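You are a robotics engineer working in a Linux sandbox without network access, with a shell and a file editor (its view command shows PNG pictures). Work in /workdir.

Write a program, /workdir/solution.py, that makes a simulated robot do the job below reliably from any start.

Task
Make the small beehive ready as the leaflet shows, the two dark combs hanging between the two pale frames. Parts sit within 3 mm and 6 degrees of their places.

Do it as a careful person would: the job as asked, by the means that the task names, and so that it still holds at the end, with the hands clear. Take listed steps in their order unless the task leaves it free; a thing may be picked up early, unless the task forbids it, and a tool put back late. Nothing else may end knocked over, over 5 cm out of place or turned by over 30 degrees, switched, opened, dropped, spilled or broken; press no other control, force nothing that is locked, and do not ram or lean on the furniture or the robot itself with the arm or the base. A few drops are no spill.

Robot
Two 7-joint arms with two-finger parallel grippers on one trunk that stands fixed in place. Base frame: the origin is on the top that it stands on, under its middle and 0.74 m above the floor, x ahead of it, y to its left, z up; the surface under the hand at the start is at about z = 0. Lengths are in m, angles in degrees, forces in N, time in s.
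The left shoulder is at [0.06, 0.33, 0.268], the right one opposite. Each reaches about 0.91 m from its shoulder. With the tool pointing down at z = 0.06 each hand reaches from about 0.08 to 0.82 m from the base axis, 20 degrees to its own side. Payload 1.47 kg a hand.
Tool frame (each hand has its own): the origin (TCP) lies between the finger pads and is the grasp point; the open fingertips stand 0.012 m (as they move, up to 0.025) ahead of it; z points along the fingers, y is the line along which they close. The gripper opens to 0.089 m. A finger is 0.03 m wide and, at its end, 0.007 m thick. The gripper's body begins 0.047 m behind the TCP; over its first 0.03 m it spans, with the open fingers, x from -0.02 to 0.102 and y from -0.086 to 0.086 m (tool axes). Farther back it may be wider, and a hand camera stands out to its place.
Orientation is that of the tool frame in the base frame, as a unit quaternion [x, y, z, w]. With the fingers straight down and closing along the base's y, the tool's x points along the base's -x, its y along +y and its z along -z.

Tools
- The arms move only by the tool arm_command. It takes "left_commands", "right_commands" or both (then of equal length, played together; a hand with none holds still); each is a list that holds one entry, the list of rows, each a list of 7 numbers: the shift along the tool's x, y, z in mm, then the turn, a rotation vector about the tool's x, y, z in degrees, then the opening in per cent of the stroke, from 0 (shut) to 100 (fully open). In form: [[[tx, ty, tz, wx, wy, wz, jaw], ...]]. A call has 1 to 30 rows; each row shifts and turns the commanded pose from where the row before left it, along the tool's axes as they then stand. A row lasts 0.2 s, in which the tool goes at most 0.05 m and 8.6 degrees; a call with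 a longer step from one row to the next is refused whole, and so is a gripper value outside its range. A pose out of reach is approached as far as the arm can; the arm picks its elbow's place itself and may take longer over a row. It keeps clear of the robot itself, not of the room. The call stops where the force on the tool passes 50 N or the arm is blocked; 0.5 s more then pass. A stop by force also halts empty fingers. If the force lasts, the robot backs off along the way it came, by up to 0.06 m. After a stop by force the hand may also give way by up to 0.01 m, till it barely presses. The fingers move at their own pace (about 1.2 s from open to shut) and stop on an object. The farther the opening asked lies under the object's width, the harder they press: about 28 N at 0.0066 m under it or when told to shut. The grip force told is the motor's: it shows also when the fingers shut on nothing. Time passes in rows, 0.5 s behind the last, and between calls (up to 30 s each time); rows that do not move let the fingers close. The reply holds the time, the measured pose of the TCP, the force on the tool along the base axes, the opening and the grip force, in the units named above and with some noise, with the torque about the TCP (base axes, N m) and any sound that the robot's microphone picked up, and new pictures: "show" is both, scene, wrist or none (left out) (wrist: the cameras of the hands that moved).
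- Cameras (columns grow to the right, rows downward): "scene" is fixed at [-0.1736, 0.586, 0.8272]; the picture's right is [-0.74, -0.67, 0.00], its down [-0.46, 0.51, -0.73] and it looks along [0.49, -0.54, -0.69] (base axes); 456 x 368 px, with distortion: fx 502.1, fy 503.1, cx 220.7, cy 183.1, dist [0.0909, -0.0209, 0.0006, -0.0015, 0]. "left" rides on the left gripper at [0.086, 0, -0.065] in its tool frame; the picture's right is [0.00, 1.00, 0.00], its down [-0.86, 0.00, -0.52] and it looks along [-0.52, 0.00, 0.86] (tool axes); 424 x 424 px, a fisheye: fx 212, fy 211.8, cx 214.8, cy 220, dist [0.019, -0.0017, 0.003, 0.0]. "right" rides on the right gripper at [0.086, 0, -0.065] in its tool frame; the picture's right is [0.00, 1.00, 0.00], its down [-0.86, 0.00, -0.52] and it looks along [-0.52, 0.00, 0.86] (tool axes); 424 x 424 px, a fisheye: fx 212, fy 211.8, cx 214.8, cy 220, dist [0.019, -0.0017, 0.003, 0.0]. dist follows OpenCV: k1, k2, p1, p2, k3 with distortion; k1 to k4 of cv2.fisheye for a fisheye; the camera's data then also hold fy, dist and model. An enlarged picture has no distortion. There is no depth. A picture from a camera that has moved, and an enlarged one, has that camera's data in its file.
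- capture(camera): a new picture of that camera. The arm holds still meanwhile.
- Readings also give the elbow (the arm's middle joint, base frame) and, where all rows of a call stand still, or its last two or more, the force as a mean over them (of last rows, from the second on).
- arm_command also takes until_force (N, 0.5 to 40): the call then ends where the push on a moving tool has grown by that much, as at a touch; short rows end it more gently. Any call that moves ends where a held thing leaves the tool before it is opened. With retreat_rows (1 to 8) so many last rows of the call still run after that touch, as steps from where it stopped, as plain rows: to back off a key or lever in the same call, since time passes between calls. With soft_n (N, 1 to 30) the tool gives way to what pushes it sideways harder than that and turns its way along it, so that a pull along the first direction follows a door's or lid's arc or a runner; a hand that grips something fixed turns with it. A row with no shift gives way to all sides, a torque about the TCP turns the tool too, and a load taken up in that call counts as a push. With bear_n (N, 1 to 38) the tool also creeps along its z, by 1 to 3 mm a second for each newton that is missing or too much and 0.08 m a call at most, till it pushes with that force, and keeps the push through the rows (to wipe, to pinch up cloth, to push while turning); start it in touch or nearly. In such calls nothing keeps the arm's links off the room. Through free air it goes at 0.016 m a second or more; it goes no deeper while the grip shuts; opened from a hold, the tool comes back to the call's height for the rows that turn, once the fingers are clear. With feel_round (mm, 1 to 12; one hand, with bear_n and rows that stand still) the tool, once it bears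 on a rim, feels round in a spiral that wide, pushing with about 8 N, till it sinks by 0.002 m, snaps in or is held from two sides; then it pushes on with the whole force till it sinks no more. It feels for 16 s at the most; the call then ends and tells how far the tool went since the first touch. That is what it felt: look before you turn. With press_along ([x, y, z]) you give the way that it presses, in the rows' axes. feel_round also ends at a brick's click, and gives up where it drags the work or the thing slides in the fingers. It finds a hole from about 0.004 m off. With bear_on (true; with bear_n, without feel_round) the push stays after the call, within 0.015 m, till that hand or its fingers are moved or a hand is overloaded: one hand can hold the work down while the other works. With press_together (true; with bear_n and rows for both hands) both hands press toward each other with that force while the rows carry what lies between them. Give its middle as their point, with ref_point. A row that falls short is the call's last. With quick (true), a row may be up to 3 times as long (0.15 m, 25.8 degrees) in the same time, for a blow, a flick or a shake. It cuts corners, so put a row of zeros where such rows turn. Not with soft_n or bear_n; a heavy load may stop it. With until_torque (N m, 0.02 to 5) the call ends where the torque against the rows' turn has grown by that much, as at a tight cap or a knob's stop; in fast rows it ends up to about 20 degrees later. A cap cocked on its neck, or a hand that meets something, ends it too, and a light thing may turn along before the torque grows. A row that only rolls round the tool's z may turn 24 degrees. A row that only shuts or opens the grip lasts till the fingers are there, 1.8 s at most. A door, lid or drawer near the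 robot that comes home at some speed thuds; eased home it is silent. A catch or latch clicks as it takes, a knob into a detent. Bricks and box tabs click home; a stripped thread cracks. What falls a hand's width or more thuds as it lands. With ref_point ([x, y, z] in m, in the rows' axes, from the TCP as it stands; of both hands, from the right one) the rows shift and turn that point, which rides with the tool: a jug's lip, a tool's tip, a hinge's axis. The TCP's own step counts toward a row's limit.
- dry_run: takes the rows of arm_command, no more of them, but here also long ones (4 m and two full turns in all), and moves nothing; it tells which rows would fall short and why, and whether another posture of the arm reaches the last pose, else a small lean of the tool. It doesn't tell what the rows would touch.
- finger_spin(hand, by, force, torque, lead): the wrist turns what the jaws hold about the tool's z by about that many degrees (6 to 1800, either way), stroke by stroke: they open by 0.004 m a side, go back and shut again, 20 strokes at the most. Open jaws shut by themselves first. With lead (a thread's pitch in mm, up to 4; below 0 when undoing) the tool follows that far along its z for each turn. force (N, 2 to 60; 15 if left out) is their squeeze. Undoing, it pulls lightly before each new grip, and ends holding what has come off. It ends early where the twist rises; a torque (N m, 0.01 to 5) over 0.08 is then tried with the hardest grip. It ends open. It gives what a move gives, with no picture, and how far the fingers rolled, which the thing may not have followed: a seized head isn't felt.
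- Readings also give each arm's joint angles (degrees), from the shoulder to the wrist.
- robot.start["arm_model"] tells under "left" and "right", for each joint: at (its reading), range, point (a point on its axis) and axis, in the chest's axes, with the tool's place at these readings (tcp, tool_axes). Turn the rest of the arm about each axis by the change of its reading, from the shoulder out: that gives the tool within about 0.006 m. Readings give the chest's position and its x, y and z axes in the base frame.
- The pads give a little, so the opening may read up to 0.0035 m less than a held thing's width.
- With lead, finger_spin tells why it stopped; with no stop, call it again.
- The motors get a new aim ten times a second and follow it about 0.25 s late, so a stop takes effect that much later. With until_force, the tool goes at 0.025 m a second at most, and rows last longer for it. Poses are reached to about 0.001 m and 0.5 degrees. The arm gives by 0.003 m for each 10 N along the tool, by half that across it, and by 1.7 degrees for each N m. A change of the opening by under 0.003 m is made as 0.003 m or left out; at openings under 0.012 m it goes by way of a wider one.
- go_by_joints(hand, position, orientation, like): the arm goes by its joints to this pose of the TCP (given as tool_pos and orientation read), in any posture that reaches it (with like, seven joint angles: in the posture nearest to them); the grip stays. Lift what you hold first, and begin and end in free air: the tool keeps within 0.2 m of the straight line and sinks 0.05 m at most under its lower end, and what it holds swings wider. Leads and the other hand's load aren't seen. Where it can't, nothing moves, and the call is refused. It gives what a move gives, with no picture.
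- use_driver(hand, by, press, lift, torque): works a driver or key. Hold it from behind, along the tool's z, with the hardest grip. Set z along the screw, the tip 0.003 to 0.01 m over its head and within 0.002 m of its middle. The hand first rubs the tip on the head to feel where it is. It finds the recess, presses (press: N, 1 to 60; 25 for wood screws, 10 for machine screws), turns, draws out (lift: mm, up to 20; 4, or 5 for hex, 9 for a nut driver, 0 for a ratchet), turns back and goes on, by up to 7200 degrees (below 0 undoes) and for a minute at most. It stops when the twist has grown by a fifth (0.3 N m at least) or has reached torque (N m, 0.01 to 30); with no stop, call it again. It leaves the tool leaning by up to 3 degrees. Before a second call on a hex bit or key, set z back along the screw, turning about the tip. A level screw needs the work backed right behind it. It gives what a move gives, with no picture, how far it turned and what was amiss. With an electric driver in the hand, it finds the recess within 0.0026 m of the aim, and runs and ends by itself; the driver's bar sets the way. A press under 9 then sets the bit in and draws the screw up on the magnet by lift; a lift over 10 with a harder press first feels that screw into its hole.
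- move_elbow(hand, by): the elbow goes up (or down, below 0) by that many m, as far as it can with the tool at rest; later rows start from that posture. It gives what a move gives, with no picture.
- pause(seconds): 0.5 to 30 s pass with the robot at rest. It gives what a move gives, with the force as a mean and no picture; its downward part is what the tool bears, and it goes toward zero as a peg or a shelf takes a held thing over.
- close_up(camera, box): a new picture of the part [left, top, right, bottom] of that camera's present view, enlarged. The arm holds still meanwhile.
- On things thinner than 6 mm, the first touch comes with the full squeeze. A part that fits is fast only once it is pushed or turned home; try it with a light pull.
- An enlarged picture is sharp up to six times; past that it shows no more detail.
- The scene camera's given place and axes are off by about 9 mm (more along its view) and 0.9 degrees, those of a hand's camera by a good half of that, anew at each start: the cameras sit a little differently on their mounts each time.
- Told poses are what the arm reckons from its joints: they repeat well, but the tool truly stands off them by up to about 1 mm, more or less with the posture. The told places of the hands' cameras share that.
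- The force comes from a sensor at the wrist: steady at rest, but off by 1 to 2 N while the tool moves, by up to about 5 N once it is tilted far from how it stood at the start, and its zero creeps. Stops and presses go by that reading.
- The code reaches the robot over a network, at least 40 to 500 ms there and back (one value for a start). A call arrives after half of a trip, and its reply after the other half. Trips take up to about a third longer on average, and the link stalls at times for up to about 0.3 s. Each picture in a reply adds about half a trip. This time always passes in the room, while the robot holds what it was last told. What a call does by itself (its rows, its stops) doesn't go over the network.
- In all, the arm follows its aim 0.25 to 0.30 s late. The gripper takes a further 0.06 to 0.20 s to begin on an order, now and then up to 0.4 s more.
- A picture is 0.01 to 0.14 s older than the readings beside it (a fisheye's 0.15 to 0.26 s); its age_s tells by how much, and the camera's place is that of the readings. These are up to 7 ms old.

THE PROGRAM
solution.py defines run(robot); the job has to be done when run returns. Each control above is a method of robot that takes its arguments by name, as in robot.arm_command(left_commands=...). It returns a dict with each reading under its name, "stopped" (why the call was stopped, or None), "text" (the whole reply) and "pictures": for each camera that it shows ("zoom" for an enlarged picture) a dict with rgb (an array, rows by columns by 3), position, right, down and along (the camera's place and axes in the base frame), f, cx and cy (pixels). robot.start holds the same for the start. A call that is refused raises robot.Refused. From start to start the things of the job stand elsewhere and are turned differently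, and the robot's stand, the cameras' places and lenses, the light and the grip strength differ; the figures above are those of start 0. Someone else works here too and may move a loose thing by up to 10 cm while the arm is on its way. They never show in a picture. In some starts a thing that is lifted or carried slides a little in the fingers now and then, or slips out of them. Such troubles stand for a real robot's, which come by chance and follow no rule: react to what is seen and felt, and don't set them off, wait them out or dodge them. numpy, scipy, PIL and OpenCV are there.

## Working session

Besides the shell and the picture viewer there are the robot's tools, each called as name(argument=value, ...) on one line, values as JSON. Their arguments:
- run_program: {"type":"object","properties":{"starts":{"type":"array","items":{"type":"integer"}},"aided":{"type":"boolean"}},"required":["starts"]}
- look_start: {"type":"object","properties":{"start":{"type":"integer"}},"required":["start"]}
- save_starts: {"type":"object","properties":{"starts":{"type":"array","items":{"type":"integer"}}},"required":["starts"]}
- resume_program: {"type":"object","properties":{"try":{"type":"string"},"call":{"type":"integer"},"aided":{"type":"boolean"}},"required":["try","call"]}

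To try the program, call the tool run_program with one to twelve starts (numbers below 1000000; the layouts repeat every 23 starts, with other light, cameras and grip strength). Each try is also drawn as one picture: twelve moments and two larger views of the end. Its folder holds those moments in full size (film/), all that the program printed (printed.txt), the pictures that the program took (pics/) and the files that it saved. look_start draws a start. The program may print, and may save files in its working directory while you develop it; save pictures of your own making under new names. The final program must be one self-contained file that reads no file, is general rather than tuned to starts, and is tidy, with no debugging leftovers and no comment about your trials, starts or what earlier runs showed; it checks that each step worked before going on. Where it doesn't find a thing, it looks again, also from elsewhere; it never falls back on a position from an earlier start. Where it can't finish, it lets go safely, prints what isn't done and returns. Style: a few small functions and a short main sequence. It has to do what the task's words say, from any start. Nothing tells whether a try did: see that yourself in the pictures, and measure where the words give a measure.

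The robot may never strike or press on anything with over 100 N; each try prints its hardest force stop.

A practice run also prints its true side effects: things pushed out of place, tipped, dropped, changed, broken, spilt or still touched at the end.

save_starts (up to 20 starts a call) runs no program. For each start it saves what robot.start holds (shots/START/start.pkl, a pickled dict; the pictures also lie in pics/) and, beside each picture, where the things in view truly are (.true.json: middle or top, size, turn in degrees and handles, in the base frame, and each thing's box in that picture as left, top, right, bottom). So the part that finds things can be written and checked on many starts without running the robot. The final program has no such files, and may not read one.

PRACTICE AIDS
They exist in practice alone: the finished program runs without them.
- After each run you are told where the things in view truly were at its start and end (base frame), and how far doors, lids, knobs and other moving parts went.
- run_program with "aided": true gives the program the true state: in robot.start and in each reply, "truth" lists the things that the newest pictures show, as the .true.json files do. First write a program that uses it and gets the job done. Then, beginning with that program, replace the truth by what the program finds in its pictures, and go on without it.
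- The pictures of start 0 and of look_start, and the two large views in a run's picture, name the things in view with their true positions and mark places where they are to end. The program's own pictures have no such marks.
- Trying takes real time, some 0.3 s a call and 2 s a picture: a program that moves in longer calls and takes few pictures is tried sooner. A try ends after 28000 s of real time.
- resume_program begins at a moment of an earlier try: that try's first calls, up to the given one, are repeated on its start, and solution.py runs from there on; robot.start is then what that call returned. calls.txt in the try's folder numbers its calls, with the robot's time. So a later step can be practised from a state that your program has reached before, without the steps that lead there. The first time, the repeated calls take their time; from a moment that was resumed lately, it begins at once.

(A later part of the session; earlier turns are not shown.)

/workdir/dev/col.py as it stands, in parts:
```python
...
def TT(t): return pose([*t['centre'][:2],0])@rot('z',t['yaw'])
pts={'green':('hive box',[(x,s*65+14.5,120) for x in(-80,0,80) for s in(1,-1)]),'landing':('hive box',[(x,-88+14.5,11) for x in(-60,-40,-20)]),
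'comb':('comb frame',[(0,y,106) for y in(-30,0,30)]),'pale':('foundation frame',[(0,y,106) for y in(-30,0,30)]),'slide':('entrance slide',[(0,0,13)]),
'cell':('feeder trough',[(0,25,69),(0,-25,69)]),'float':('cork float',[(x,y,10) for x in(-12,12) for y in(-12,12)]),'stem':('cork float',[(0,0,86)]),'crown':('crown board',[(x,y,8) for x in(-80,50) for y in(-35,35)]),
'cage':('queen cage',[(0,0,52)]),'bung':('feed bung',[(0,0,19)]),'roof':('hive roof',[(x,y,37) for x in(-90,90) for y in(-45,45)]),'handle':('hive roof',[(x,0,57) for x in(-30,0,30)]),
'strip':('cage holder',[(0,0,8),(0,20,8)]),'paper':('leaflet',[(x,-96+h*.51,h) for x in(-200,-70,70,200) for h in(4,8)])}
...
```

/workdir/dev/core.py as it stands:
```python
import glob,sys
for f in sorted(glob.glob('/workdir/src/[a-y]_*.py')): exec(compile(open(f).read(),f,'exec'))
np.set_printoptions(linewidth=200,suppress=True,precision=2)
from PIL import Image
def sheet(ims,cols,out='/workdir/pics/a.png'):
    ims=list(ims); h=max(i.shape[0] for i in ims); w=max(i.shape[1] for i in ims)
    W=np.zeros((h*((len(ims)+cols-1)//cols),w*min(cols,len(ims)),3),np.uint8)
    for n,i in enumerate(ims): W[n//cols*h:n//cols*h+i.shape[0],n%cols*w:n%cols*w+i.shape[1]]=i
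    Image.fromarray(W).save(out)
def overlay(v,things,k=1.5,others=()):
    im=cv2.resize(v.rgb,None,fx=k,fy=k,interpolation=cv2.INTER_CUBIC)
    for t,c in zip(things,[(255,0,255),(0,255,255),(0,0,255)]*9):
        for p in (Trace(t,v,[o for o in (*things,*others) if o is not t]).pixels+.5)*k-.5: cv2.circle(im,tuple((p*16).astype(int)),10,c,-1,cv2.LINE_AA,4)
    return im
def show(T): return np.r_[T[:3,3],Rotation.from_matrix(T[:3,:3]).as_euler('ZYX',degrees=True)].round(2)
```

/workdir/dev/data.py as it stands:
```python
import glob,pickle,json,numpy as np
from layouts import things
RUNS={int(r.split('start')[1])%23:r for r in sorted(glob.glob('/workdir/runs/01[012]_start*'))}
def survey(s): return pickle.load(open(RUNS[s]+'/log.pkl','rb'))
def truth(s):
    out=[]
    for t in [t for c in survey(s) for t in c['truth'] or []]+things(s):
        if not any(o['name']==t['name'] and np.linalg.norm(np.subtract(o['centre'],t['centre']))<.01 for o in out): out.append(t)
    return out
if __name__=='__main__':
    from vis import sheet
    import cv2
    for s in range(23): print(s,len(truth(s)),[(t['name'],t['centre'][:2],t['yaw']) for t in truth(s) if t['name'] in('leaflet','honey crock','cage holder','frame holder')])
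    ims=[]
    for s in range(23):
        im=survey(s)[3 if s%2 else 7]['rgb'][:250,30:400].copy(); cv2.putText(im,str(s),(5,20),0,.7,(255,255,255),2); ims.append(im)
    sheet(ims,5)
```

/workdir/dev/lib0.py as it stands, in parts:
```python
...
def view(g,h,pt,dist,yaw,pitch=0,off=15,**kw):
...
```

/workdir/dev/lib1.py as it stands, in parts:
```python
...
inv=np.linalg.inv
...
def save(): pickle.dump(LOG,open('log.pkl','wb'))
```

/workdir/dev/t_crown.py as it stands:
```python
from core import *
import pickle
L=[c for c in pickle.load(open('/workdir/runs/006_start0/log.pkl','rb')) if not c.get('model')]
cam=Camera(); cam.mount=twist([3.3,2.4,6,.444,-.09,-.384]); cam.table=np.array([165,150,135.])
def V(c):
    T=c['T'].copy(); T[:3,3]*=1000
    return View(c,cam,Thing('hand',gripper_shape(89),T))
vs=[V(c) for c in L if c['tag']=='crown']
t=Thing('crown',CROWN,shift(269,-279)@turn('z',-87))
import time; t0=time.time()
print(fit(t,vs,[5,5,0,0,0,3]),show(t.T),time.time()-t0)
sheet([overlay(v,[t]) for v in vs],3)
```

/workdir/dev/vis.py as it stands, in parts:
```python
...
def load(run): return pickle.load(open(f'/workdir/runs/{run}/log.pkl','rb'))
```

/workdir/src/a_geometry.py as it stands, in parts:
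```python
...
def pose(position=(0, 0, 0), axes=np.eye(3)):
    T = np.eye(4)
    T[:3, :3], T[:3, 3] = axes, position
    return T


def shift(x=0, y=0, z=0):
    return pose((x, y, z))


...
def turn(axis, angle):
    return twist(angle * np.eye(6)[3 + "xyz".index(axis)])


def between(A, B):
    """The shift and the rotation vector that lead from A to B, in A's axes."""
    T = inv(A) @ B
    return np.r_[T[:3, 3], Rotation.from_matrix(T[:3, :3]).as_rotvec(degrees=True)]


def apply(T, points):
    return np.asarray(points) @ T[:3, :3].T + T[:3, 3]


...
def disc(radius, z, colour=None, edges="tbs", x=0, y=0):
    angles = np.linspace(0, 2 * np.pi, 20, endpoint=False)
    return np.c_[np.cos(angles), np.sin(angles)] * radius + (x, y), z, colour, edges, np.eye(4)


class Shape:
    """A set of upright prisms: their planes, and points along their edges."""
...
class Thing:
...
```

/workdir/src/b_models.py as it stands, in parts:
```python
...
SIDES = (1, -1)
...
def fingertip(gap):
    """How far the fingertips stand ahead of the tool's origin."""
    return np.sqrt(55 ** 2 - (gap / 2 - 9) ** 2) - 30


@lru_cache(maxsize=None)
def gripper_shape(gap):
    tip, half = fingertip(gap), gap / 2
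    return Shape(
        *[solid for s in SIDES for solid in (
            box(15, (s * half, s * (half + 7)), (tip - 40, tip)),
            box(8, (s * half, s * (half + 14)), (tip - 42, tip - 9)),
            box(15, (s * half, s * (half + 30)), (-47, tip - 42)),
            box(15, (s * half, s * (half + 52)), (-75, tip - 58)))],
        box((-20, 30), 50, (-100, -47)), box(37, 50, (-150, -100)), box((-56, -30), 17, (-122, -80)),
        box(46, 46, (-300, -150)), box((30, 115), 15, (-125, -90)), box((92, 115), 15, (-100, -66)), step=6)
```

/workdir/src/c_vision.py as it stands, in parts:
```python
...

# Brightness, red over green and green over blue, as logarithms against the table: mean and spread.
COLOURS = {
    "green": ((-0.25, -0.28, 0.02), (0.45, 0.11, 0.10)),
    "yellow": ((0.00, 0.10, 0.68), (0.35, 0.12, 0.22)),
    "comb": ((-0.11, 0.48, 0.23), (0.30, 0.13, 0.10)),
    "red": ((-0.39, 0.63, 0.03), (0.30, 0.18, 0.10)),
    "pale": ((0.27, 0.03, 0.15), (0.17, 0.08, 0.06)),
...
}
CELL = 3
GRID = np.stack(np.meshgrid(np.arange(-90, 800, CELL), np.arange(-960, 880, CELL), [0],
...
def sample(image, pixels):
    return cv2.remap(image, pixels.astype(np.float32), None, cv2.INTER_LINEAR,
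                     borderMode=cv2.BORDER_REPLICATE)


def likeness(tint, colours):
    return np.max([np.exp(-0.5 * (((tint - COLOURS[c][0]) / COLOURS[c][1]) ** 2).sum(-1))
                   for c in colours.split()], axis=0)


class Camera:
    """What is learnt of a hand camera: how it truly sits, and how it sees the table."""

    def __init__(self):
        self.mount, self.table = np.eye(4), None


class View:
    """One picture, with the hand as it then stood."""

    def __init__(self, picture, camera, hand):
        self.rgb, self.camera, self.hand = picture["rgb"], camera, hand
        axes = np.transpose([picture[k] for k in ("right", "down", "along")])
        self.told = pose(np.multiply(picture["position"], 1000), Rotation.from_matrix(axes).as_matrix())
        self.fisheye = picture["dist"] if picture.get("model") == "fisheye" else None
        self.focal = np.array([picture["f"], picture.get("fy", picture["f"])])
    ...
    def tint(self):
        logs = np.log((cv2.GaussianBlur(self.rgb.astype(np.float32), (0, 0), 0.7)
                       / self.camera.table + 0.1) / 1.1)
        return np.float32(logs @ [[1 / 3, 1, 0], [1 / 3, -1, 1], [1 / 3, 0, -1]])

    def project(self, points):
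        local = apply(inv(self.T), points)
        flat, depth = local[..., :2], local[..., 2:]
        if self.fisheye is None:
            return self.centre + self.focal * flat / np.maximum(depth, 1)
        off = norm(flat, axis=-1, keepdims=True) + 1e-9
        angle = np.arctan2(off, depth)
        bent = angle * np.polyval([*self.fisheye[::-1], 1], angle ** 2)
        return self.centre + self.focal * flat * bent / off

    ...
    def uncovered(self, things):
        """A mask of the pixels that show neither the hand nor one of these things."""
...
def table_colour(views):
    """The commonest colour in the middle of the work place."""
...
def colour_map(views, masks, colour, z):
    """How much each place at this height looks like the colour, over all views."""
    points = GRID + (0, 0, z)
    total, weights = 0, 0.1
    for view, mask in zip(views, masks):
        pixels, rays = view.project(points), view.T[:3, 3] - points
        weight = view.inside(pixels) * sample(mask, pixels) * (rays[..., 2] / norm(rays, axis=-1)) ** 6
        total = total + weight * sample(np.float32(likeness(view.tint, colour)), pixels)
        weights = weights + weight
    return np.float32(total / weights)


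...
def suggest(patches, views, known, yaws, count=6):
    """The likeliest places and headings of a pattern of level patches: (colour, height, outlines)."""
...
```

View /workdir/pics/a.png

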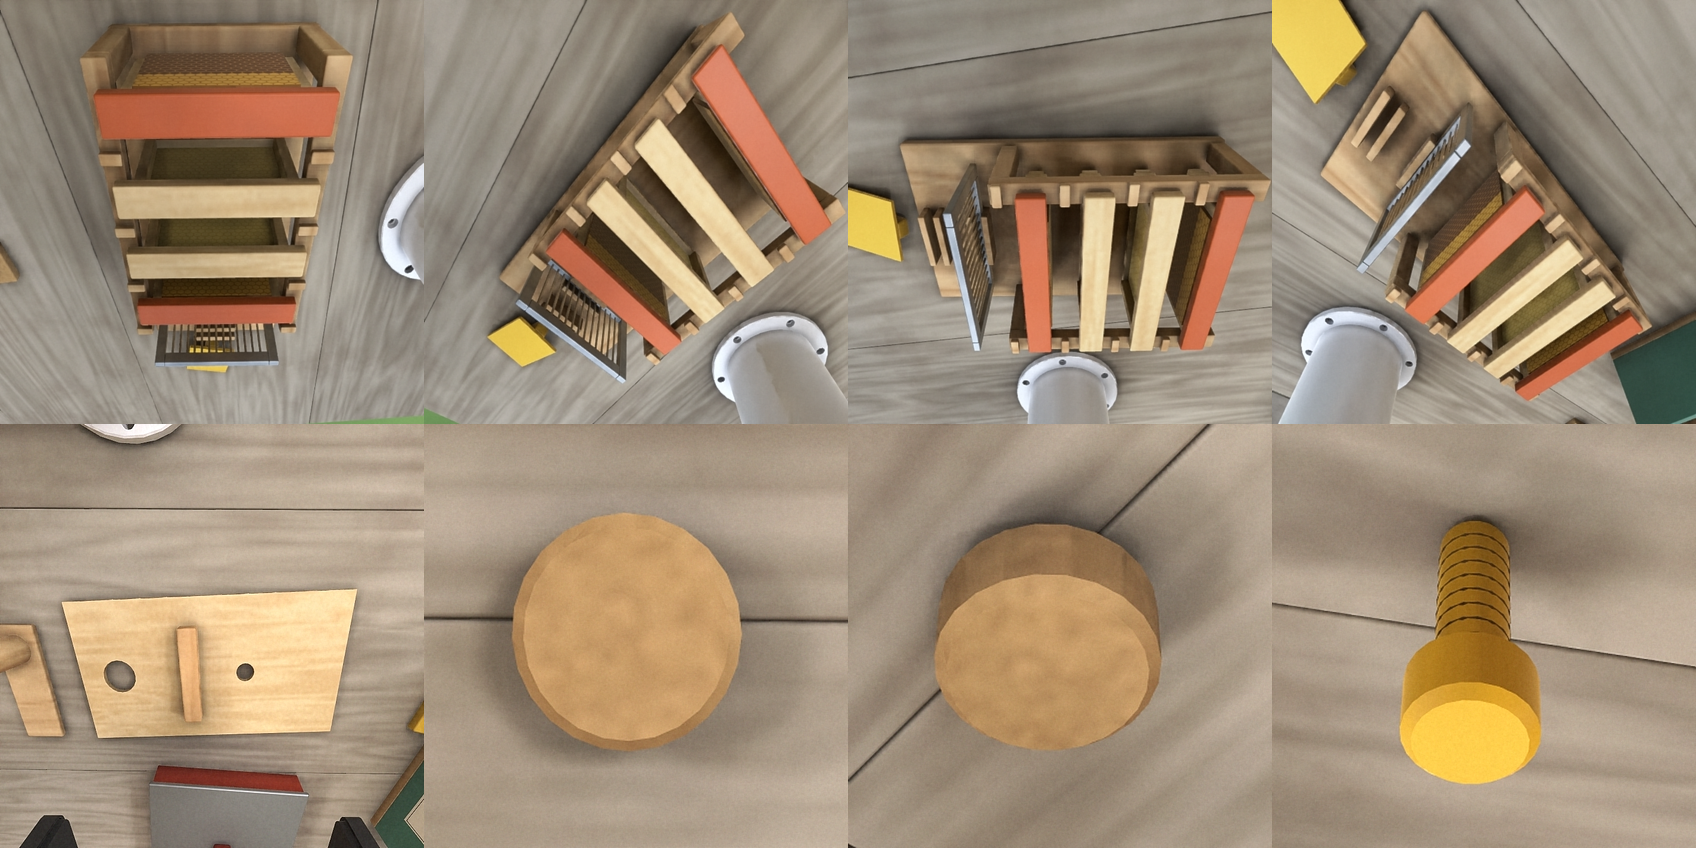

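```bash
cd /workdir/dev; cat > t_det.py <<'E'
from core import *
from data import survey,truth
import time,sys
def patches(shape):
    g={}
    for o,z,c,_,_ in shape.solids:
        if c: g.setdefault((c,z[1]),[]).append(o)
    return [(c,z,o) for (c,z),o in g.items()]
LEAFLET=Shape(box(210,(0,3),(0,297),T=shift(0,-96)@turn('x',-27)),box(210,(-3,40),(0,297),edges='',T=shift(0,-93)@turn('x',-27)),step=8)
STRIP=Shape(box(18,52,(0,8),'pale cork'),disc(12,(8,50),y=-35))
LYING=shift(0,0,5)@turn('x',71)@shift(0,9,-30)
K={'hive box':(HIVE,patches(HIVE),360,6,None),
 'frame holder':(FULL_HOLDER,patches(FULL_HOLDER),360,6,None),
 'hive roof':(ROOF,patches(ROOF),180,6,None),
 'crown board':(CROWN,patches(CROWN),360,6,None),
 'leaflet':(LEAFLET,[('paper',6,[box(210,(-96,-90),0)[0]])]+[('paper',z,[box((s*202,s*210),(-96+z*.51-20,-96+z*.51+20),0)[0] for s in SIDES]) for z in(45,120)],360,4,None),
 'feeder trough':(TROUGH,[('shade',66,[box(19,(s*5,s*45),0)[0] for s in SIDES])],180,15,None),
 'entrance slide':(SLIDE,[('yellow',13,[box(25,28,0)[0]])],360,15,LYING),
 'queen cage':(CAGE,patches(CAGE),1,1,None),
 'cork float':(FLOAT,patches(FLOAT),90,15,None),
 'feed bung':(BUNG,patches(BUNG),1,1,None),
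 'cage holder':(STRIP,patches(STRIP),360,10,None)}
def views(s):
    cams={h:Camera() for h in('left','right')}; V=[]
    for c in survey(s):
        T=c['T'].copy(); T[:3,3]*=1000
        V.append(View(c,cams[c['hand']],Thing('hand',gripper_shape(89),T)))
    for cam in cams.values(): cam.table=table_colour([v for v in V if v.camera is cam])
    return V,cams
def true_T(t):
    T=shift(t['centre'][0]*1000,t['centre'][1]*1000)@turn('z',t['yaw'])
    return T@shift(0,14.5) if t['name']=='hive box' else T
if __name__=='__main__':
  for s in map(int,sys.argv[1:]):
    V,cams=views(s); tr=truth(s); known=[]; t0=time.time()
    for name in [*list(K)[:9],'cork float',*list(K)[9:]]:
        shape,pat,period,step,rest=K[name]; rest=np.eye(4) if rest is None else rest
        out=[]
        yaws=range(-116,-63,4) if name=='leaflet' else range(0,period,step)
        for sc,T in suggest(pat,V,known,yaws):
            if out and sc<.5*out[0][0]: break
            th=Thing(name,shape,T@rest); near=sorted(V,key=lambda v:norm(v.T[:2,3]-T[:2,3]))[:4]
            q=fit(th,near,[5,5,3,0,0,step*.6],known,searches=1)
            e=min((between(true_T(t),th.T@inv(rest)) for t in tr if t['name']==name),key=lambda e:norm(e[:2]))
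            e[5]=(e[5]+period/2)%period-period/2
            out.append((sc,q,norm(e[:2])<12 and abs(e[5])<10,e,th))
        if not out: print(s,name,'NONE'); continue
        b=max(out,key=lambda o:o[0]*o[1]**2); known.append(b[4])
        if name=='hive box':
            for cam in cams.values(): fit(b[4],[v for v in V if v.camera is cam],[3,3,0,0,0,1],searches=0,camera=cam)
        print(s,name.ljust(15),'ok ' if b[2] else 'BAD',b[3][[0,1,2,5]].round(0),' '.join(f"{'*' if o[2] else ''}{o[0]:.2f}/{o[1]:.2f}" for o in out))
    print(s,'time',time.time()-t0)
E
export OMP_NUM_THREADS=1 OPENBLAS_NUM_THREADS=1; (python3 t_det.py 0 > /tmp/a.txt &  python3 t_det.py 10 > /tmp/b.txt; wait); cat /tmp/a.txt /tmp/b.txt
```

```text
0 hive box NONE
0 frame holder NONE
0 hive roof NONE
0 crown board NONE
0 leaflet NONE
0 feeder trough NONE
0 entrance slide NONE
0 queen cage NONE
0 cork float NONE
0 cork float NONE
0 feed bung NONE
0 cage holder NONE
0 time 8.84894323348999
10 hive box NONE
10 frame holder NONE
10 hive roof NONE
10 crown board NONE
10 leaflet NONE
10 feeder trough NONE
10 entrance slide NONE
10 queen cage NONE
10 cork float NONE
10 cork float NONE
10 feed bung NONE
10 cage holder NONE
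10 time 9.079020261764526
```

```bash
cd /workdir/dev; python3 - <<'E'
import re
p='/workdir/src/b_models.py'; s=open(p).read()
i=s.index('@lru_cache')
s=s[:i]+'''@lru_cache(maxsize=None)
def fingers_shape(gap):
    tip, half = fingertip(gap), gap / 2
    return Shape(*[solid for s in SIDES for solid in (
        box(15, (s * half, s * (half + 7)), (tip - 40, tip)),
        box(8, (s * half, s * (half + 14)), (tip - 42, tip - 9)),
        box(15, (s * half, s * (half + 30)), (-47, tip - 42)),
        box(15, (s * half, s * (half + 52)), (-75, tip - 58)))], box((-20, 30), 50, (-100, -47)), step=6)


WRIST = Shape(box(37, 50, (-150, -100)), box((-56, -30), 17, (-122, -80)), box(44, 44, (-300, -150)),
              box((30, 115), 15, (-125, -90)), box((76, 115), 15, (-100, -62)), step=12)
'''
open(p,'w').write(s)
E
sed -i 's/gripper_shape/fingers_shape/' t_det.py t_crown.py
export OMP_NUM_THREADS=1 OPENBLAS_NUM_THREADS=1; (python3 t_det.py 0 > /tmp/a.txt &  python3 t_det.py 10 > /tmp/b.txt; wait); cat /tmp/a.txt /tmp/b.txt
```

```text
0 hive box        ok  [ 1.  1. -5. -0.] *0.33/0.58 0.23/0.50 0.19/0.21 0.19/0.10 0.18/0.14 0.18/0.18
0 frame holder    ok  [2. 0. 3. 0.] 0.52/0.48 *0.51/0.69 0.39/0.51 0.39/0.49 0.38/0.46 0.38/0.42
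0 hive roof       ok  [-0. -1. -3. -0.] *0.54/0.64 *0.50/0.64
0 crown board     ok  [-0.  1. -4. -0.] 0.56/0.66 *0.56/0.78 0.33/0.46 0.33/0.46 0.31/0.41 0.31/0.38
0 leaflet         ok  [ 1. -1.  2. -0.] *0.20/0.78 0.13/0.58 0.13/0.20 0.12/0.65 0.12/0.09 0.11/0.33
0 feeder trough   ok  [-2.  1.  4.  0.] *0.28/0.62 0.28/0.44 0.26/0.39 0.24/0.44 0.23/0.31 0.23/0.27
0 entrance slide  ok  [ 0. -4.  3.  0.] 0.66/0.48 *0.66/0.82 0.59/0.55 0.59/0.55 *0.57/0.82 0.55/0.28
0 queen cage      ok  [-1.  0. -2.  0.] *0.47/0.62
0 cork float      ok  [0. 2. 3. 0.] *0.39/0.72 *0.38/0.72 0.34/0.33 0.33/0.29 *0.32/0.72 *0.31/0.72
0 cork float      ok  [1. 3. 4. 1.] 0.34/0.50 0.34/0.33 0.34/0.43 0.33/0.29 *0.32/0.72 *0.31/0.72
0 feed bung       ok  [ 1.  0. -2.  0.] *0.64/0.75 0.42/0.46 0.41/0.41
0 cage holder     ok  [-1.  3. -3. -0.] 0.43/0.58 *0.43/0.75 0.40/0.45 0.40/0.48 0.37/0.43 0.37/0.40
0 time 16.346593618392944
10 hive box        ok  [-1. -2.  3. -0.] *0.35/0.62 0.18/0.18
10 frame holder    ok  [-3. -2.  2. -0.] *0.40/0.64 0.39/0.44 0.28/0.45 0.28/0.45 0.28/0.47 0.28/0.38
10 hive roof       ok  [-0. -1.  2. -0.] *0.54/0.79
10 crown board     ok  [-1. -1.  4. -0.] 0.10/0.61 *0.10/0.71 0.09/0.40 0.09/0.39 0.08/0.46 0.08/0.43
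10 leaflet         ok  [-0. -1.  7. -0.] *0.17/0.75 0.11/0.11 0.11/0.14 0.11/0.17 0.10/0.12 0.10/0.17
10 feeder trough   ok  [ 3. -0.  2.  0.] *0.34/0.57 0.23/0.34 *0.22/0.53 0.21/0.23 0.20/0.34 0.19/0.25
10 entrance slide  ok  [ 2. -4. -0. -1.] 0.54/0.46 *0.54/0.71 0.48/0.45 0.48/0.45 0.45/0.35 0.43/0.25
10 queen cage      ok  [-1.  0.  2. -0.] 0.31/0.40 *0.26/0.65 0.25/0.37
10 cork float      ok  [ 0.  2.  4. -1.] *0.31/0.78 *0.29/0.77 0.27/0.60 0.27/0.60 *0.26/0.74 *0.26/0.74
10 cork float      ok  [0. 1. 4. 0.] 0.27/0.60 0.27/0.60 *0.26/0.74 *0.26/0.74 *0.23/0.78 0.22/0.39
10 feed bung       ok  [ 0.  1.  4. -0.] *0.57/0.81 0.37/0.53 0.30/0.47
10 cage holder     ok  [-0.  3.  2. -0.] 0.26/0.53 0.26/0.39 0.24/0.21 0.24/0.18 0.24/0.61 *0.24/0.75
10 time 15.074249982833862
```

```bash
cd /workdir/dev; python3 - <<'E'
from core import *
for k,((I,a,b),sp) in COLOURS.items(): print(k,(1.1*np.exp([I+(2*a+b)/3,I+(b-a)/3,I-(a+2*b)/3])-.1).round(2).tolist())
p='/workdir/src/c_vision.py'; s=open(p).read()
i=s.index('# Brightness, red'); j=s.index('CELL = 3')
s=s[:i]+'# Red, green and blue as multiples of the table\'s, and how much the tint may differ from that.\nCOLOURS = {\n'+''.join(f'    "{k}": (({", ".join("%.2f"%v for v in 1.1*np.exp([I+(2*a+b)/3,I+(b-a)/3,I-(a+2*b)/3])-.1)}), ({", ".join("%.2f"%v for v in sp)})),\n' for k,((I,a,b),sp) in COLOURS.items())+'}\n'+s[j:]
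i=s.index('def likeness'); j=s.index('class View')
s=s[:i]+'''class Camera:
    """What is learnt of a hand camera: how it truly sits, and how it sees the table."""

    def __init__(self):
        self.mount, self.table = np.eye(4), None

    def tint(self, rgb):
        """Brightness, red over green and green over blue, as logarithms against the table."""
        logs = np.log((np.minimum(rgb, 255) / self.table + 0.1) / 1.1)
        return np.float32(logs @ [[1 / 3, 1, 0], [1 / 3, -1, 1], [1 / 3, 0, -1]])


'''+s[j:]
i=s.index('        logs = np.log((cv2.Gauss'); j=s.index('    def project')
s=s[:i]+'''        return self.camera.tint(cv2.GaussianBlur(np.float32(self.rgb), (0, 0), 0.7))

    def likeness(self, colours):
        """How much each pixel looks like one of the colours named."""
        apart = [(self.tint - self.camera.tint(self.camera.table * ratio)) / spread
                 for ratio, spread in map(COLOURS.get, colours.split())]
        return np.float32(np.exp(-0.5 * np.square(apart).sum(-1).min(0)))

'''+s[j:]
s=s.replace("sample(np.float32(likeness(view.tint, colour)), pixels)","sample(view.likeness(colour), pixels)")
open(p,'w').write(s)
s=open('t_det.py').read()
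s=s.replace("        if name=='hive box':\n","        if name=='hive box':\n            b[4].T[2,3]=0\n")
i=s.index("        print(s,name.ljust(15)"); j=s.index("    print(s,'time'")
s=s[:i]+"""        good=[o for o in out if o[2]]; bad=[o for o in out if not o[2]]
        print(s,name.replace(' ','_'),int(b[2]),*b[3][[0,1,2,5]].round(1),*np.round([b[0],b[1],max([o[1] for o in bad],default=0),max([o[0]*o[1]**2 for o in bad],default=0)/(b[0]*b[1]**2)],2),[o[2] for o in out].index(True) if good else -1)
"""
open('t_det.py','w').write(s)
E
cat > rep.py <<'E'
import numpy as np,collections
D=collections.defaultdict(list)
for f in('/tmp/a.txt','/tmp/b.txt'):
    for l in open(f):
        w=l.split()
        if len(w)!=12: print(l.strip()); continue
        D[w[1]].append([float(x) for x in w[2:]])
        if w[2]=='0' or float(w[10])>.85: print(l.strip())
np.set_printoptions(linewidth=200,suppress=True,precision=2)
for k,v in D.items():
    v=np.array(v); g=v[v[:,0]>0]; print(k.ljust(15),len(g),'/',len(v),'err',abs(g[:,1:5]).max(0),'col',g[:,5].min(),'edge',np.percentile(g[:,6],[0,10,50]),'false',np.percentile(g[:,7],[50,100]),'rank',g[:,9].max())
E
export OMP_NUM_THREADS=1 OPENBLAS_NUM_THREADS=1; (python3 t_det.py $(seq 0 11) > /tmp/a.txt &  python3 t_det.py $(seq 12 22) > /tmp/b.txt; wait); python3 rep.py
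```

```text
green [0.62, 0.85, 0.83]
yellow [1.37, 1.23, 0.58]
comb [1.37, 0.81, 0.62]
red [1.04, 0.51, 0.49]
pale [1.45, 1.4, 1.19]
cork [1.07, 0.93, 0.72]
metal [0.92, 0.99, 1.1]
shade [0.41, 0.42, 0.43]
paper [1.2, 1.23, 1.3]
1 cage_holder 0 -166.7 16.1 7.9 172.5 0.38 0.29 0.29 1.0 -1
4 hive_roof 0 -4.8 -11.4 0.2 -0.1 0.4 0.55 0.55 1.0 -1
4 queen_cage 0 -1.9 -12.3 1.4 0.0 0.58 0.62 0.62 1.0 -1
4 feed_bung 0 -2.4 12.6 2.3 -0.0 0.64 0.77 0.77 1.0 -1
8 feeder_trough 0 -0.1 -13.9 -8.1 -0.2 0.31 0.54 0.54 1.0 -1
9 cage_holder 0 4.2 13.1 -1.0 -0.5 0.41 0.78 0.78 1.0 -1
10 cage_holder 0 -93.3 37.1 0.4 -89.0 0.34 0.55 0.55 1.0 -1
11 cage_holder 0 -111.3 42.8 -0.5 -89.5 0.39 0.38 0.38 1.0 -1
12 crown_board 0 -10.0 -7.0 -10.5 -0.2 0.52 0.67 0.67 1.0 -1
12 feed_bung 0 -7.1 -9.9 -8.7 -0.0 0.42 0.82 0.82 1.0 -1
13 cage_holder 1 4.7 8.3 7.5 -0.5 0.35 0.59 0.55 0.87 3
14 cage_holder 0 -161.7 -35.3 -7.3 -13.0 0.35 0.46 0.46 1.0 -1
17 hive_box 0 -397.1 -182.4 -1.1 -126.7 0.2 0.18 0.18 1.0 -1
17 feed_bung 0 9.9 -7.5 2.1 0.0 0.6 0.79 0.79 1.0 -1
18 hive_box 0 -86.0 328.9 -0.9 -123.2 0.18 0.16 0.16 1.0 -1
18 entrance_slide 1 -3.2 -3.3 1.9 -1.1 0.46 0.67 0.63 0.89 1
18 queen_cage 0 3.2 11.7 -5.0 0.0 0.19 0.35 0.35 1.0 -1
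18 cork_float 0 23.9 123.0 0.5 -2.4 0.23 0.52 0.52 1.0 -1
18 cork_float 0 -153.4 221.0 0.8 -3.9 0.3 0.35 0.35 1.0 -1
20 entrance_slide 0 -1.2 8.5 7.4 -90.6 0.53 0.47 0.47 1.0 1
21 cage_holder 0 -149.0 -138.7 4.4 -9.2 0.38 0.26 0.26 1.0 -1
22 cage_holder 0 -160.8 -25.2 -0.1 7.0 0.42 0.36 0.36 1.0 -1
hive_box        21 / 23 err [ 9.4 10.8 10.1  0.9] col 0.19 edge [0.47 0.51 0.58] false [0.23 0.52] rank 0.0
frame_holder    23 / 23 err [8.4 9.4 9.1 0.9] col 0.36 edge [0.45 0.56 0.64] false [0.49 0.63] rank 1.0
hive_roof       22 / 23 err [ 9.4 10.4 10.8  0.6] col 0.43 edge [0.54 0.61 0.73] false [0. 0.] rank 0.0
crown_board     22 / 23 err [11.9 10.5 15.2  1. ] col 0.26 edge [0.4  0.57 0.74] false [0.62 0.7 ] rank 1.0
leaflet         23 / 23 err [ 7.1 10.4  5.2  0.6] col 0.13 edge [0.54 0.62 0.71] false [0.5  0.63] rank 2.0
feeder_trough   22 / 23 err [ 9.5 11.   5.7  6.4] col 0.29 edge [0.39 0.5  0.57] false [0.35 0.41] rank 0.0
entrance_slide  22 / 23 err [11.1  8.7 13.9  1.1] col 0.27 edge [0.61 0.62 0.76] false [0.5  0.63] rank 1.0
queen_cage      21 / 23 err [11.   9.4 10.8  0. ] col 0.32 edge [0.46 0.48 0.61] false [0.   0.49] rank 0.0
cork_float      44 / 46 err [ 7.8 11.5 11.4  6.5] col 0.23 edge [0.47 0.61 0.74] false [0.4  0.64] rank 5.0
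feed_bung       20 / 23 err [ 8.  11.2  9.   0. ] col 0.49 edge [0.55 0.66 0.78] false [0.46 0.55] rank 0.0
cage_holder     16 / 23 err [10.  11.1 13.2  1.5] col 0.35 edge [0.59 0.66 0.73] false [0.6  0.67] rank 5.0
```

```bash
cd /workdir/dev; cat > t2.py <<'E'
from t_det import *
ims=[]
for s in(17,18):
    V,c=views(s); m=colour_map(V,[v.uncovered([]) for v in V],'green',120)
    ims+=[V[3].rgb[:300],V[7].rgb[:300],np.uint8(np.clip(m[::-1,::-1]*255,0,255))[...,None].repeat(3,2)[:,100:524]]
    print([(round(a,2),show(T)[[0,1,3]]) for a,T in suggest(patches(HIVE),V,[],range(0,360,6))],[show(true_T(t)) for t in truth(s) if t['name']=='hive box'])
sheet(ims,3)
E
python3 t2.py
```

```text
[(np.float32(0.2), array([195., 246., -18.])), (np.float32(0.2), array([ 69., 114., 162.])), (np.float32(0.2), array([ 51., 141., 144.])), (np.float32(0.2), array([213., 228., -36.])), (np.float32(0.19), array([225., 210., -48.])), (np.float32(0.19), array([ 42., 180., 120.]))] [array([ 240.5, -253. ,    0. ,  -90. ,    0. ,    0. ])]
[(np.float32(0.19), array([219., 132., 168.])), (np.float32(0.19), array([330., 276., -12.])), (np.float32(0.19), array([279., 294.,  24.])), (np.float32(0.18), array([ 261.,  111., -162.])), (np.float32(0.18), array([228., 285.,  54.])), (np.float32(0.18), array([ 306.,  117., -132.]))] [array([ 339.27, -219.68,    0.  ,   -9.  ,    0.  ,    0.  ])]
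```

View /workdir/pics/a.png

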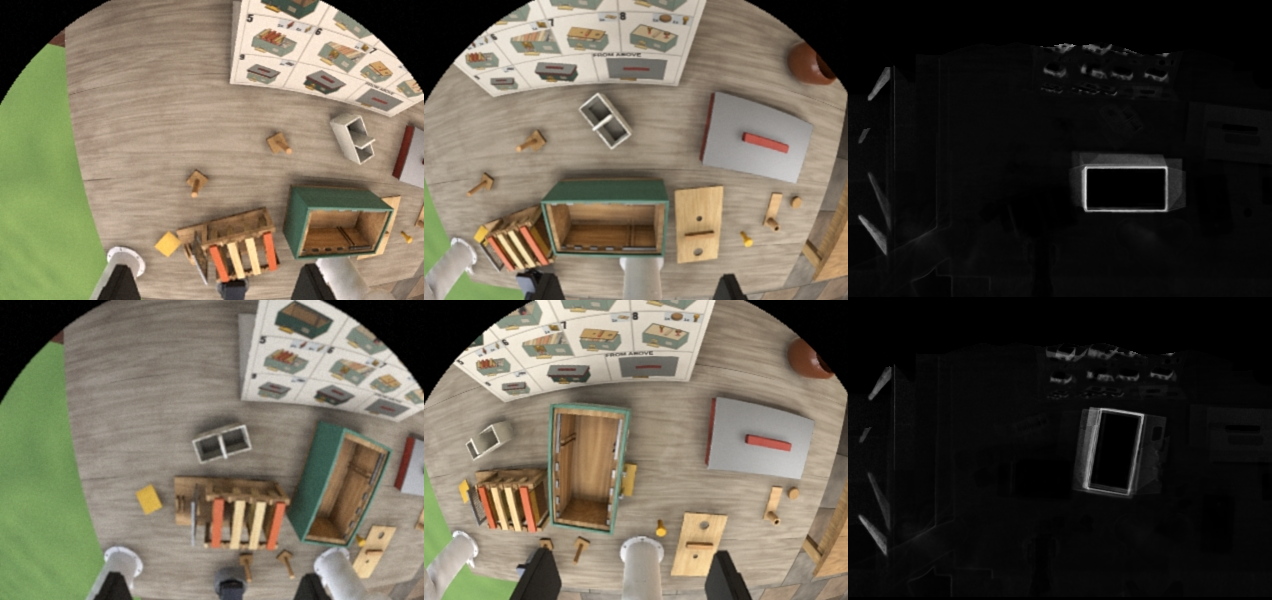

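```bash
cd /workdir/dev; cat > t2.py <<'E'
from t_det import *
V,c=views(2)
M=Thing('m',Shape(disc(50,(0,20),x=0),box((-60,60),30,(100,101)),box((-60,60),30,(200,201)),disc(63,(0,150),x=60,y=330),disc(63,(0,150),x=60,y=-330),step=8),np.eye(4))
st=pickle.load(open('/workdir/shots/2/start.pkl','rb')) if 0 else None
ims=[overlay(V[i],[M],2)[y:y+400,x:x+420] for i,x,y in((4,280,330),(9,210,330),(2,428,300),(7,30,330))]
sheet(ims,4)
E
python3 t2.py && python3 -c "
from PIL import Image
ims=[Image.open(f'/workdir/shots/{s}/pics/000_scene.png') for s in(0,3,5,9)]
W=Image.open('/workdir/pics/a.png'); O=Image.new('RGB',(1830,780)); O.paste(W,(0,0))
for i,m in enumerate(ims): O.paste(m,(456*i,405))
O.save('/workdir/pics/a.png')"
```

```text
(no output)
```

View /workdir/pics/a.png

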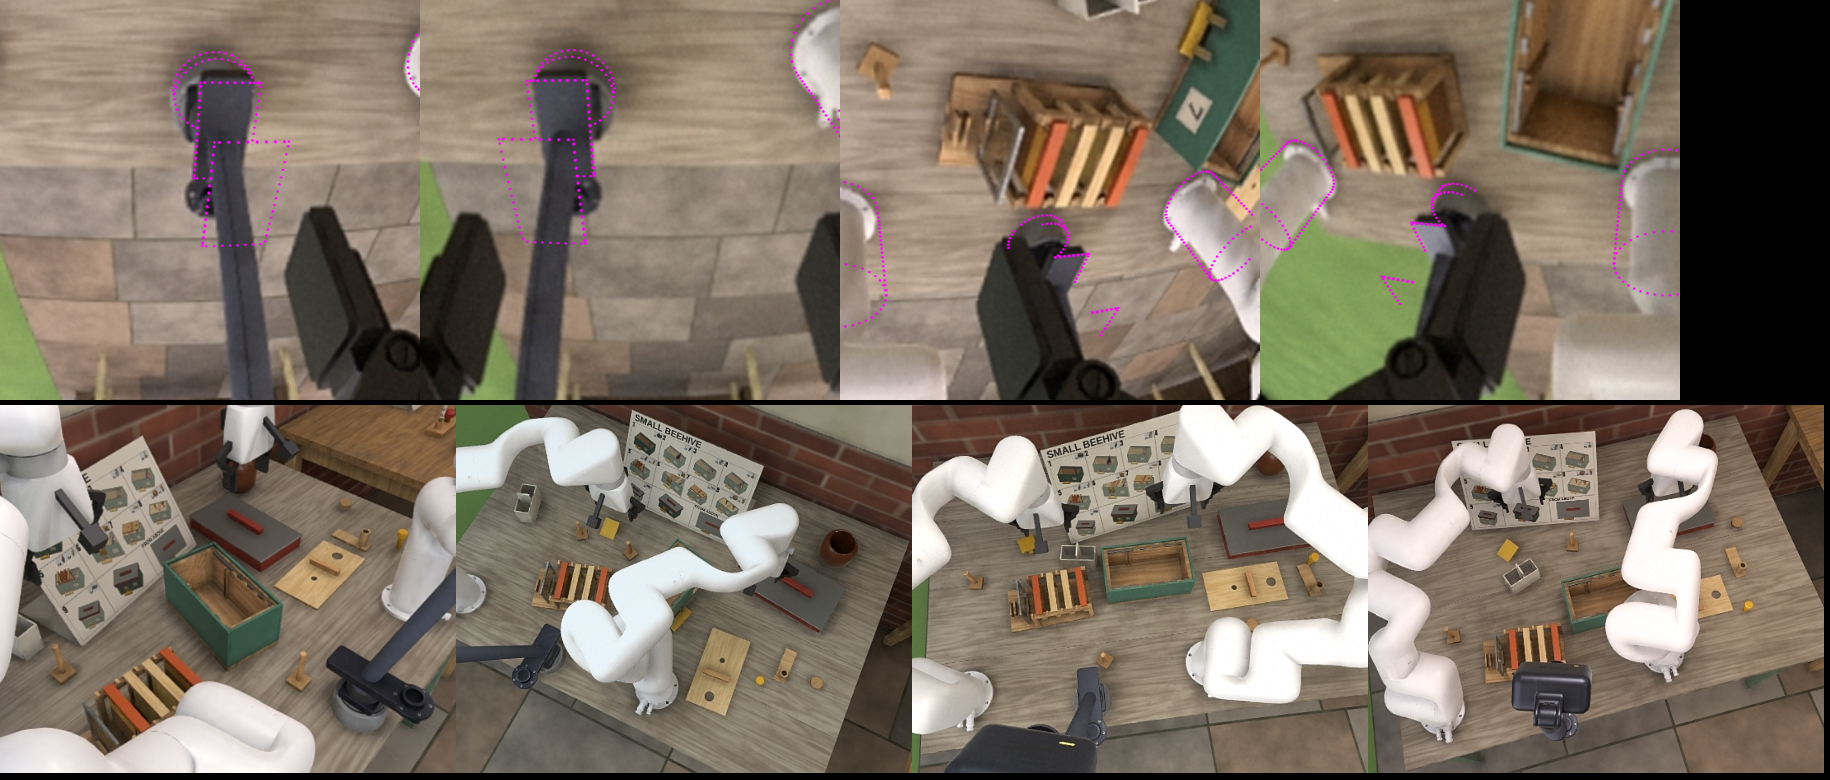

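```bash
cd /workdir/src; cat > d_arm.py <<'E'

# ---------------------------------------------------------------- moving

class Trouble(Exception):
    """A step did not work as planned."""


class Chain:
    """An arm's joints: where they put the tool, and which angles reach a pose."""

    def __init__(self, model, chest, side):
        self.side, self.start, self.limits = side, np.radians(model["at"]), np.radians(model["range"])
        self.points = 1000 * np.add(model["point"], chest)
        self.axes = model["axis"] / norm(model["axis"], axis=1)[:, None]
        self.tool = pose(1000 * np.add(model["tcp"], chest),
                         Rotation.from_matrix(np.transpose(model["tool_axes"])).as_matrix())
        self.shoulder = self.points[0]

    def forward(self, angles):
        """The tool's pose, and a point on each joint's axis with its direction."""
        turns = Rotation.from_rotvec(self.axes * (angles - self.start)[:, None]).as_matrix()
        R, origin, points, axes = np.eye(3), np.zeros(3), [], []
        for part, point, axis in zip(turns, self.points, self.axes):
            points.append(R @ point + origin)
            axes.append(R @ axis)
            R = R @ part
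            origin = points[-1] - R @ point
        return pose(origin, R) @ self.tool, np.array(points), np.array(axes)

    def solve(self, goal, angles=None):
        """Angles for the pose with the elbow up, well within the joints' ranges; else None."""
        if angles is None:
            wrist = apply(goal, (0, 0, -250)) - self.shoulder
            bearing, yaw = np.arctan2(wrist[1], wrist[0]), np.arctan2(-goal[0, 1], goal[1, 1])
            roll = (bearing - yaw) % (2 * np.pi) - np.pi
            angles = np.array([self.side * bearing, 0, 0, 2.1, 0, 1, self.side * roll])
        weights = np.array([1, 1, 0.2, 1, 1, 1, 1])
        for _ in range(25):
            T, points, axes = self.forward(angles)
            miss = np.r_[(goal - T)[:3, 3] / 300,
                         Rotation.from_matrix(goal[:3, :3] @ T[:3, :3].T).as_rotvec()]
            if abs(miss).max() < 0.002:
                spare = np.minimum(angles - self.limits[:, 0], self.limits[:, 1] - angles)
                return angles if spare.min() > 0.15 and angles[3] > 0.6 else None
            slopes = np.r_[np.cross(axes, T[:3, 3] - points).T / 300, axes.T] * weights
            step = weights * (slopes.T @ np.linalg.solve(slopes @ slopes.T + 1e-3 * np.eye(6), miss))
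            angles = angles + step * min(1, 0.5 / abs(step).max())
        return None
E
cat > ../dev/t_ik.py <<'E'
from core import *
import pickle,time
st=pickle.load(open('/workdir/shots/0/start.pkl','rb'))
C={h:Chain(st['arm_model'][h],st['chest position'],s) for h,s in(('left',-1),('right',1))}
print(np.degrees(C['left'].limits).T, C['left'].points, C['right'].points)
down=lambda yaw:turn('z',yaw)@turn('y',180)
t=time.time()
for z in(30,120,200,240,280,400):
    print(z,[(r,None if q is None else int(np.degrees(q[3]))) for r in(110,130,150,170,600,620,640,660,680,700,720) for q in[C['right'].solve(shift(60+r,-330,z)@down(180))]])
print(time.time()-t)
E
cd ../dev; python3 t_ik.py
```

```text
[[-175. -116. -175.   -3. -175.  -95. -175.]
 [ 175.  118.  175.  181.  175.  178.  175.]] [[ 60.  330.  268.2]
 [ 60.  330.  268.2]
 [ 14.1 570.8 428.7]
 [ 52.7 556.5 461.2]
 [315.1 375.  607.8]
 [315.1 375.  607.8]
 [370.9 323.3 510.8]] [[  60.  -330.   268.2]
 [  60.  -330.   268.2]
 [   1.8 -394.   548.2]
 [  42.  -363.8  563.4]
 [ 319.4 -148.6  559. ]
 [ 319.4 -148.6  559. ]
 [ 378.9 -101.1  462.1]]
30 [(110, None), (130, None), (150, None), (170, None), (600, 95), (620, 89), (640, 82), (660, 74), (680, 65), (700, 55), (720, 37)]
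120 [(110, None), (130, None), (150, None), (170, None), (600, 92), (620, 86), (640, 79), (660, 71), (680, 61), (700, 49), (720, None)]
200 [(110, 171), (130, 170), (150, 169), (170, 167), (600, 85), (620, 79), (640, 71), (660, 62), (680, 50), (700, None), (720, None)]
240 [(110, 164), (130, 163), (150, 162), (170, 160), (600, 80), (620, 73), (640, 65), (660, 55), (680, 39), (700, None), (720, None)]
280 [(110, 156), (130, 155), (150, 154), (170, 153), (600, 74), (620, 66), (640, 57), (660, 43), (680, None), (700, None), (720, None)]
400 [(110, 131), (130, 131), (150, 130), (170, 129), (600, None), (620, None), (640, None), (660, None), (680, None), (700, None), (720, None)]
0.07246828079223633
```

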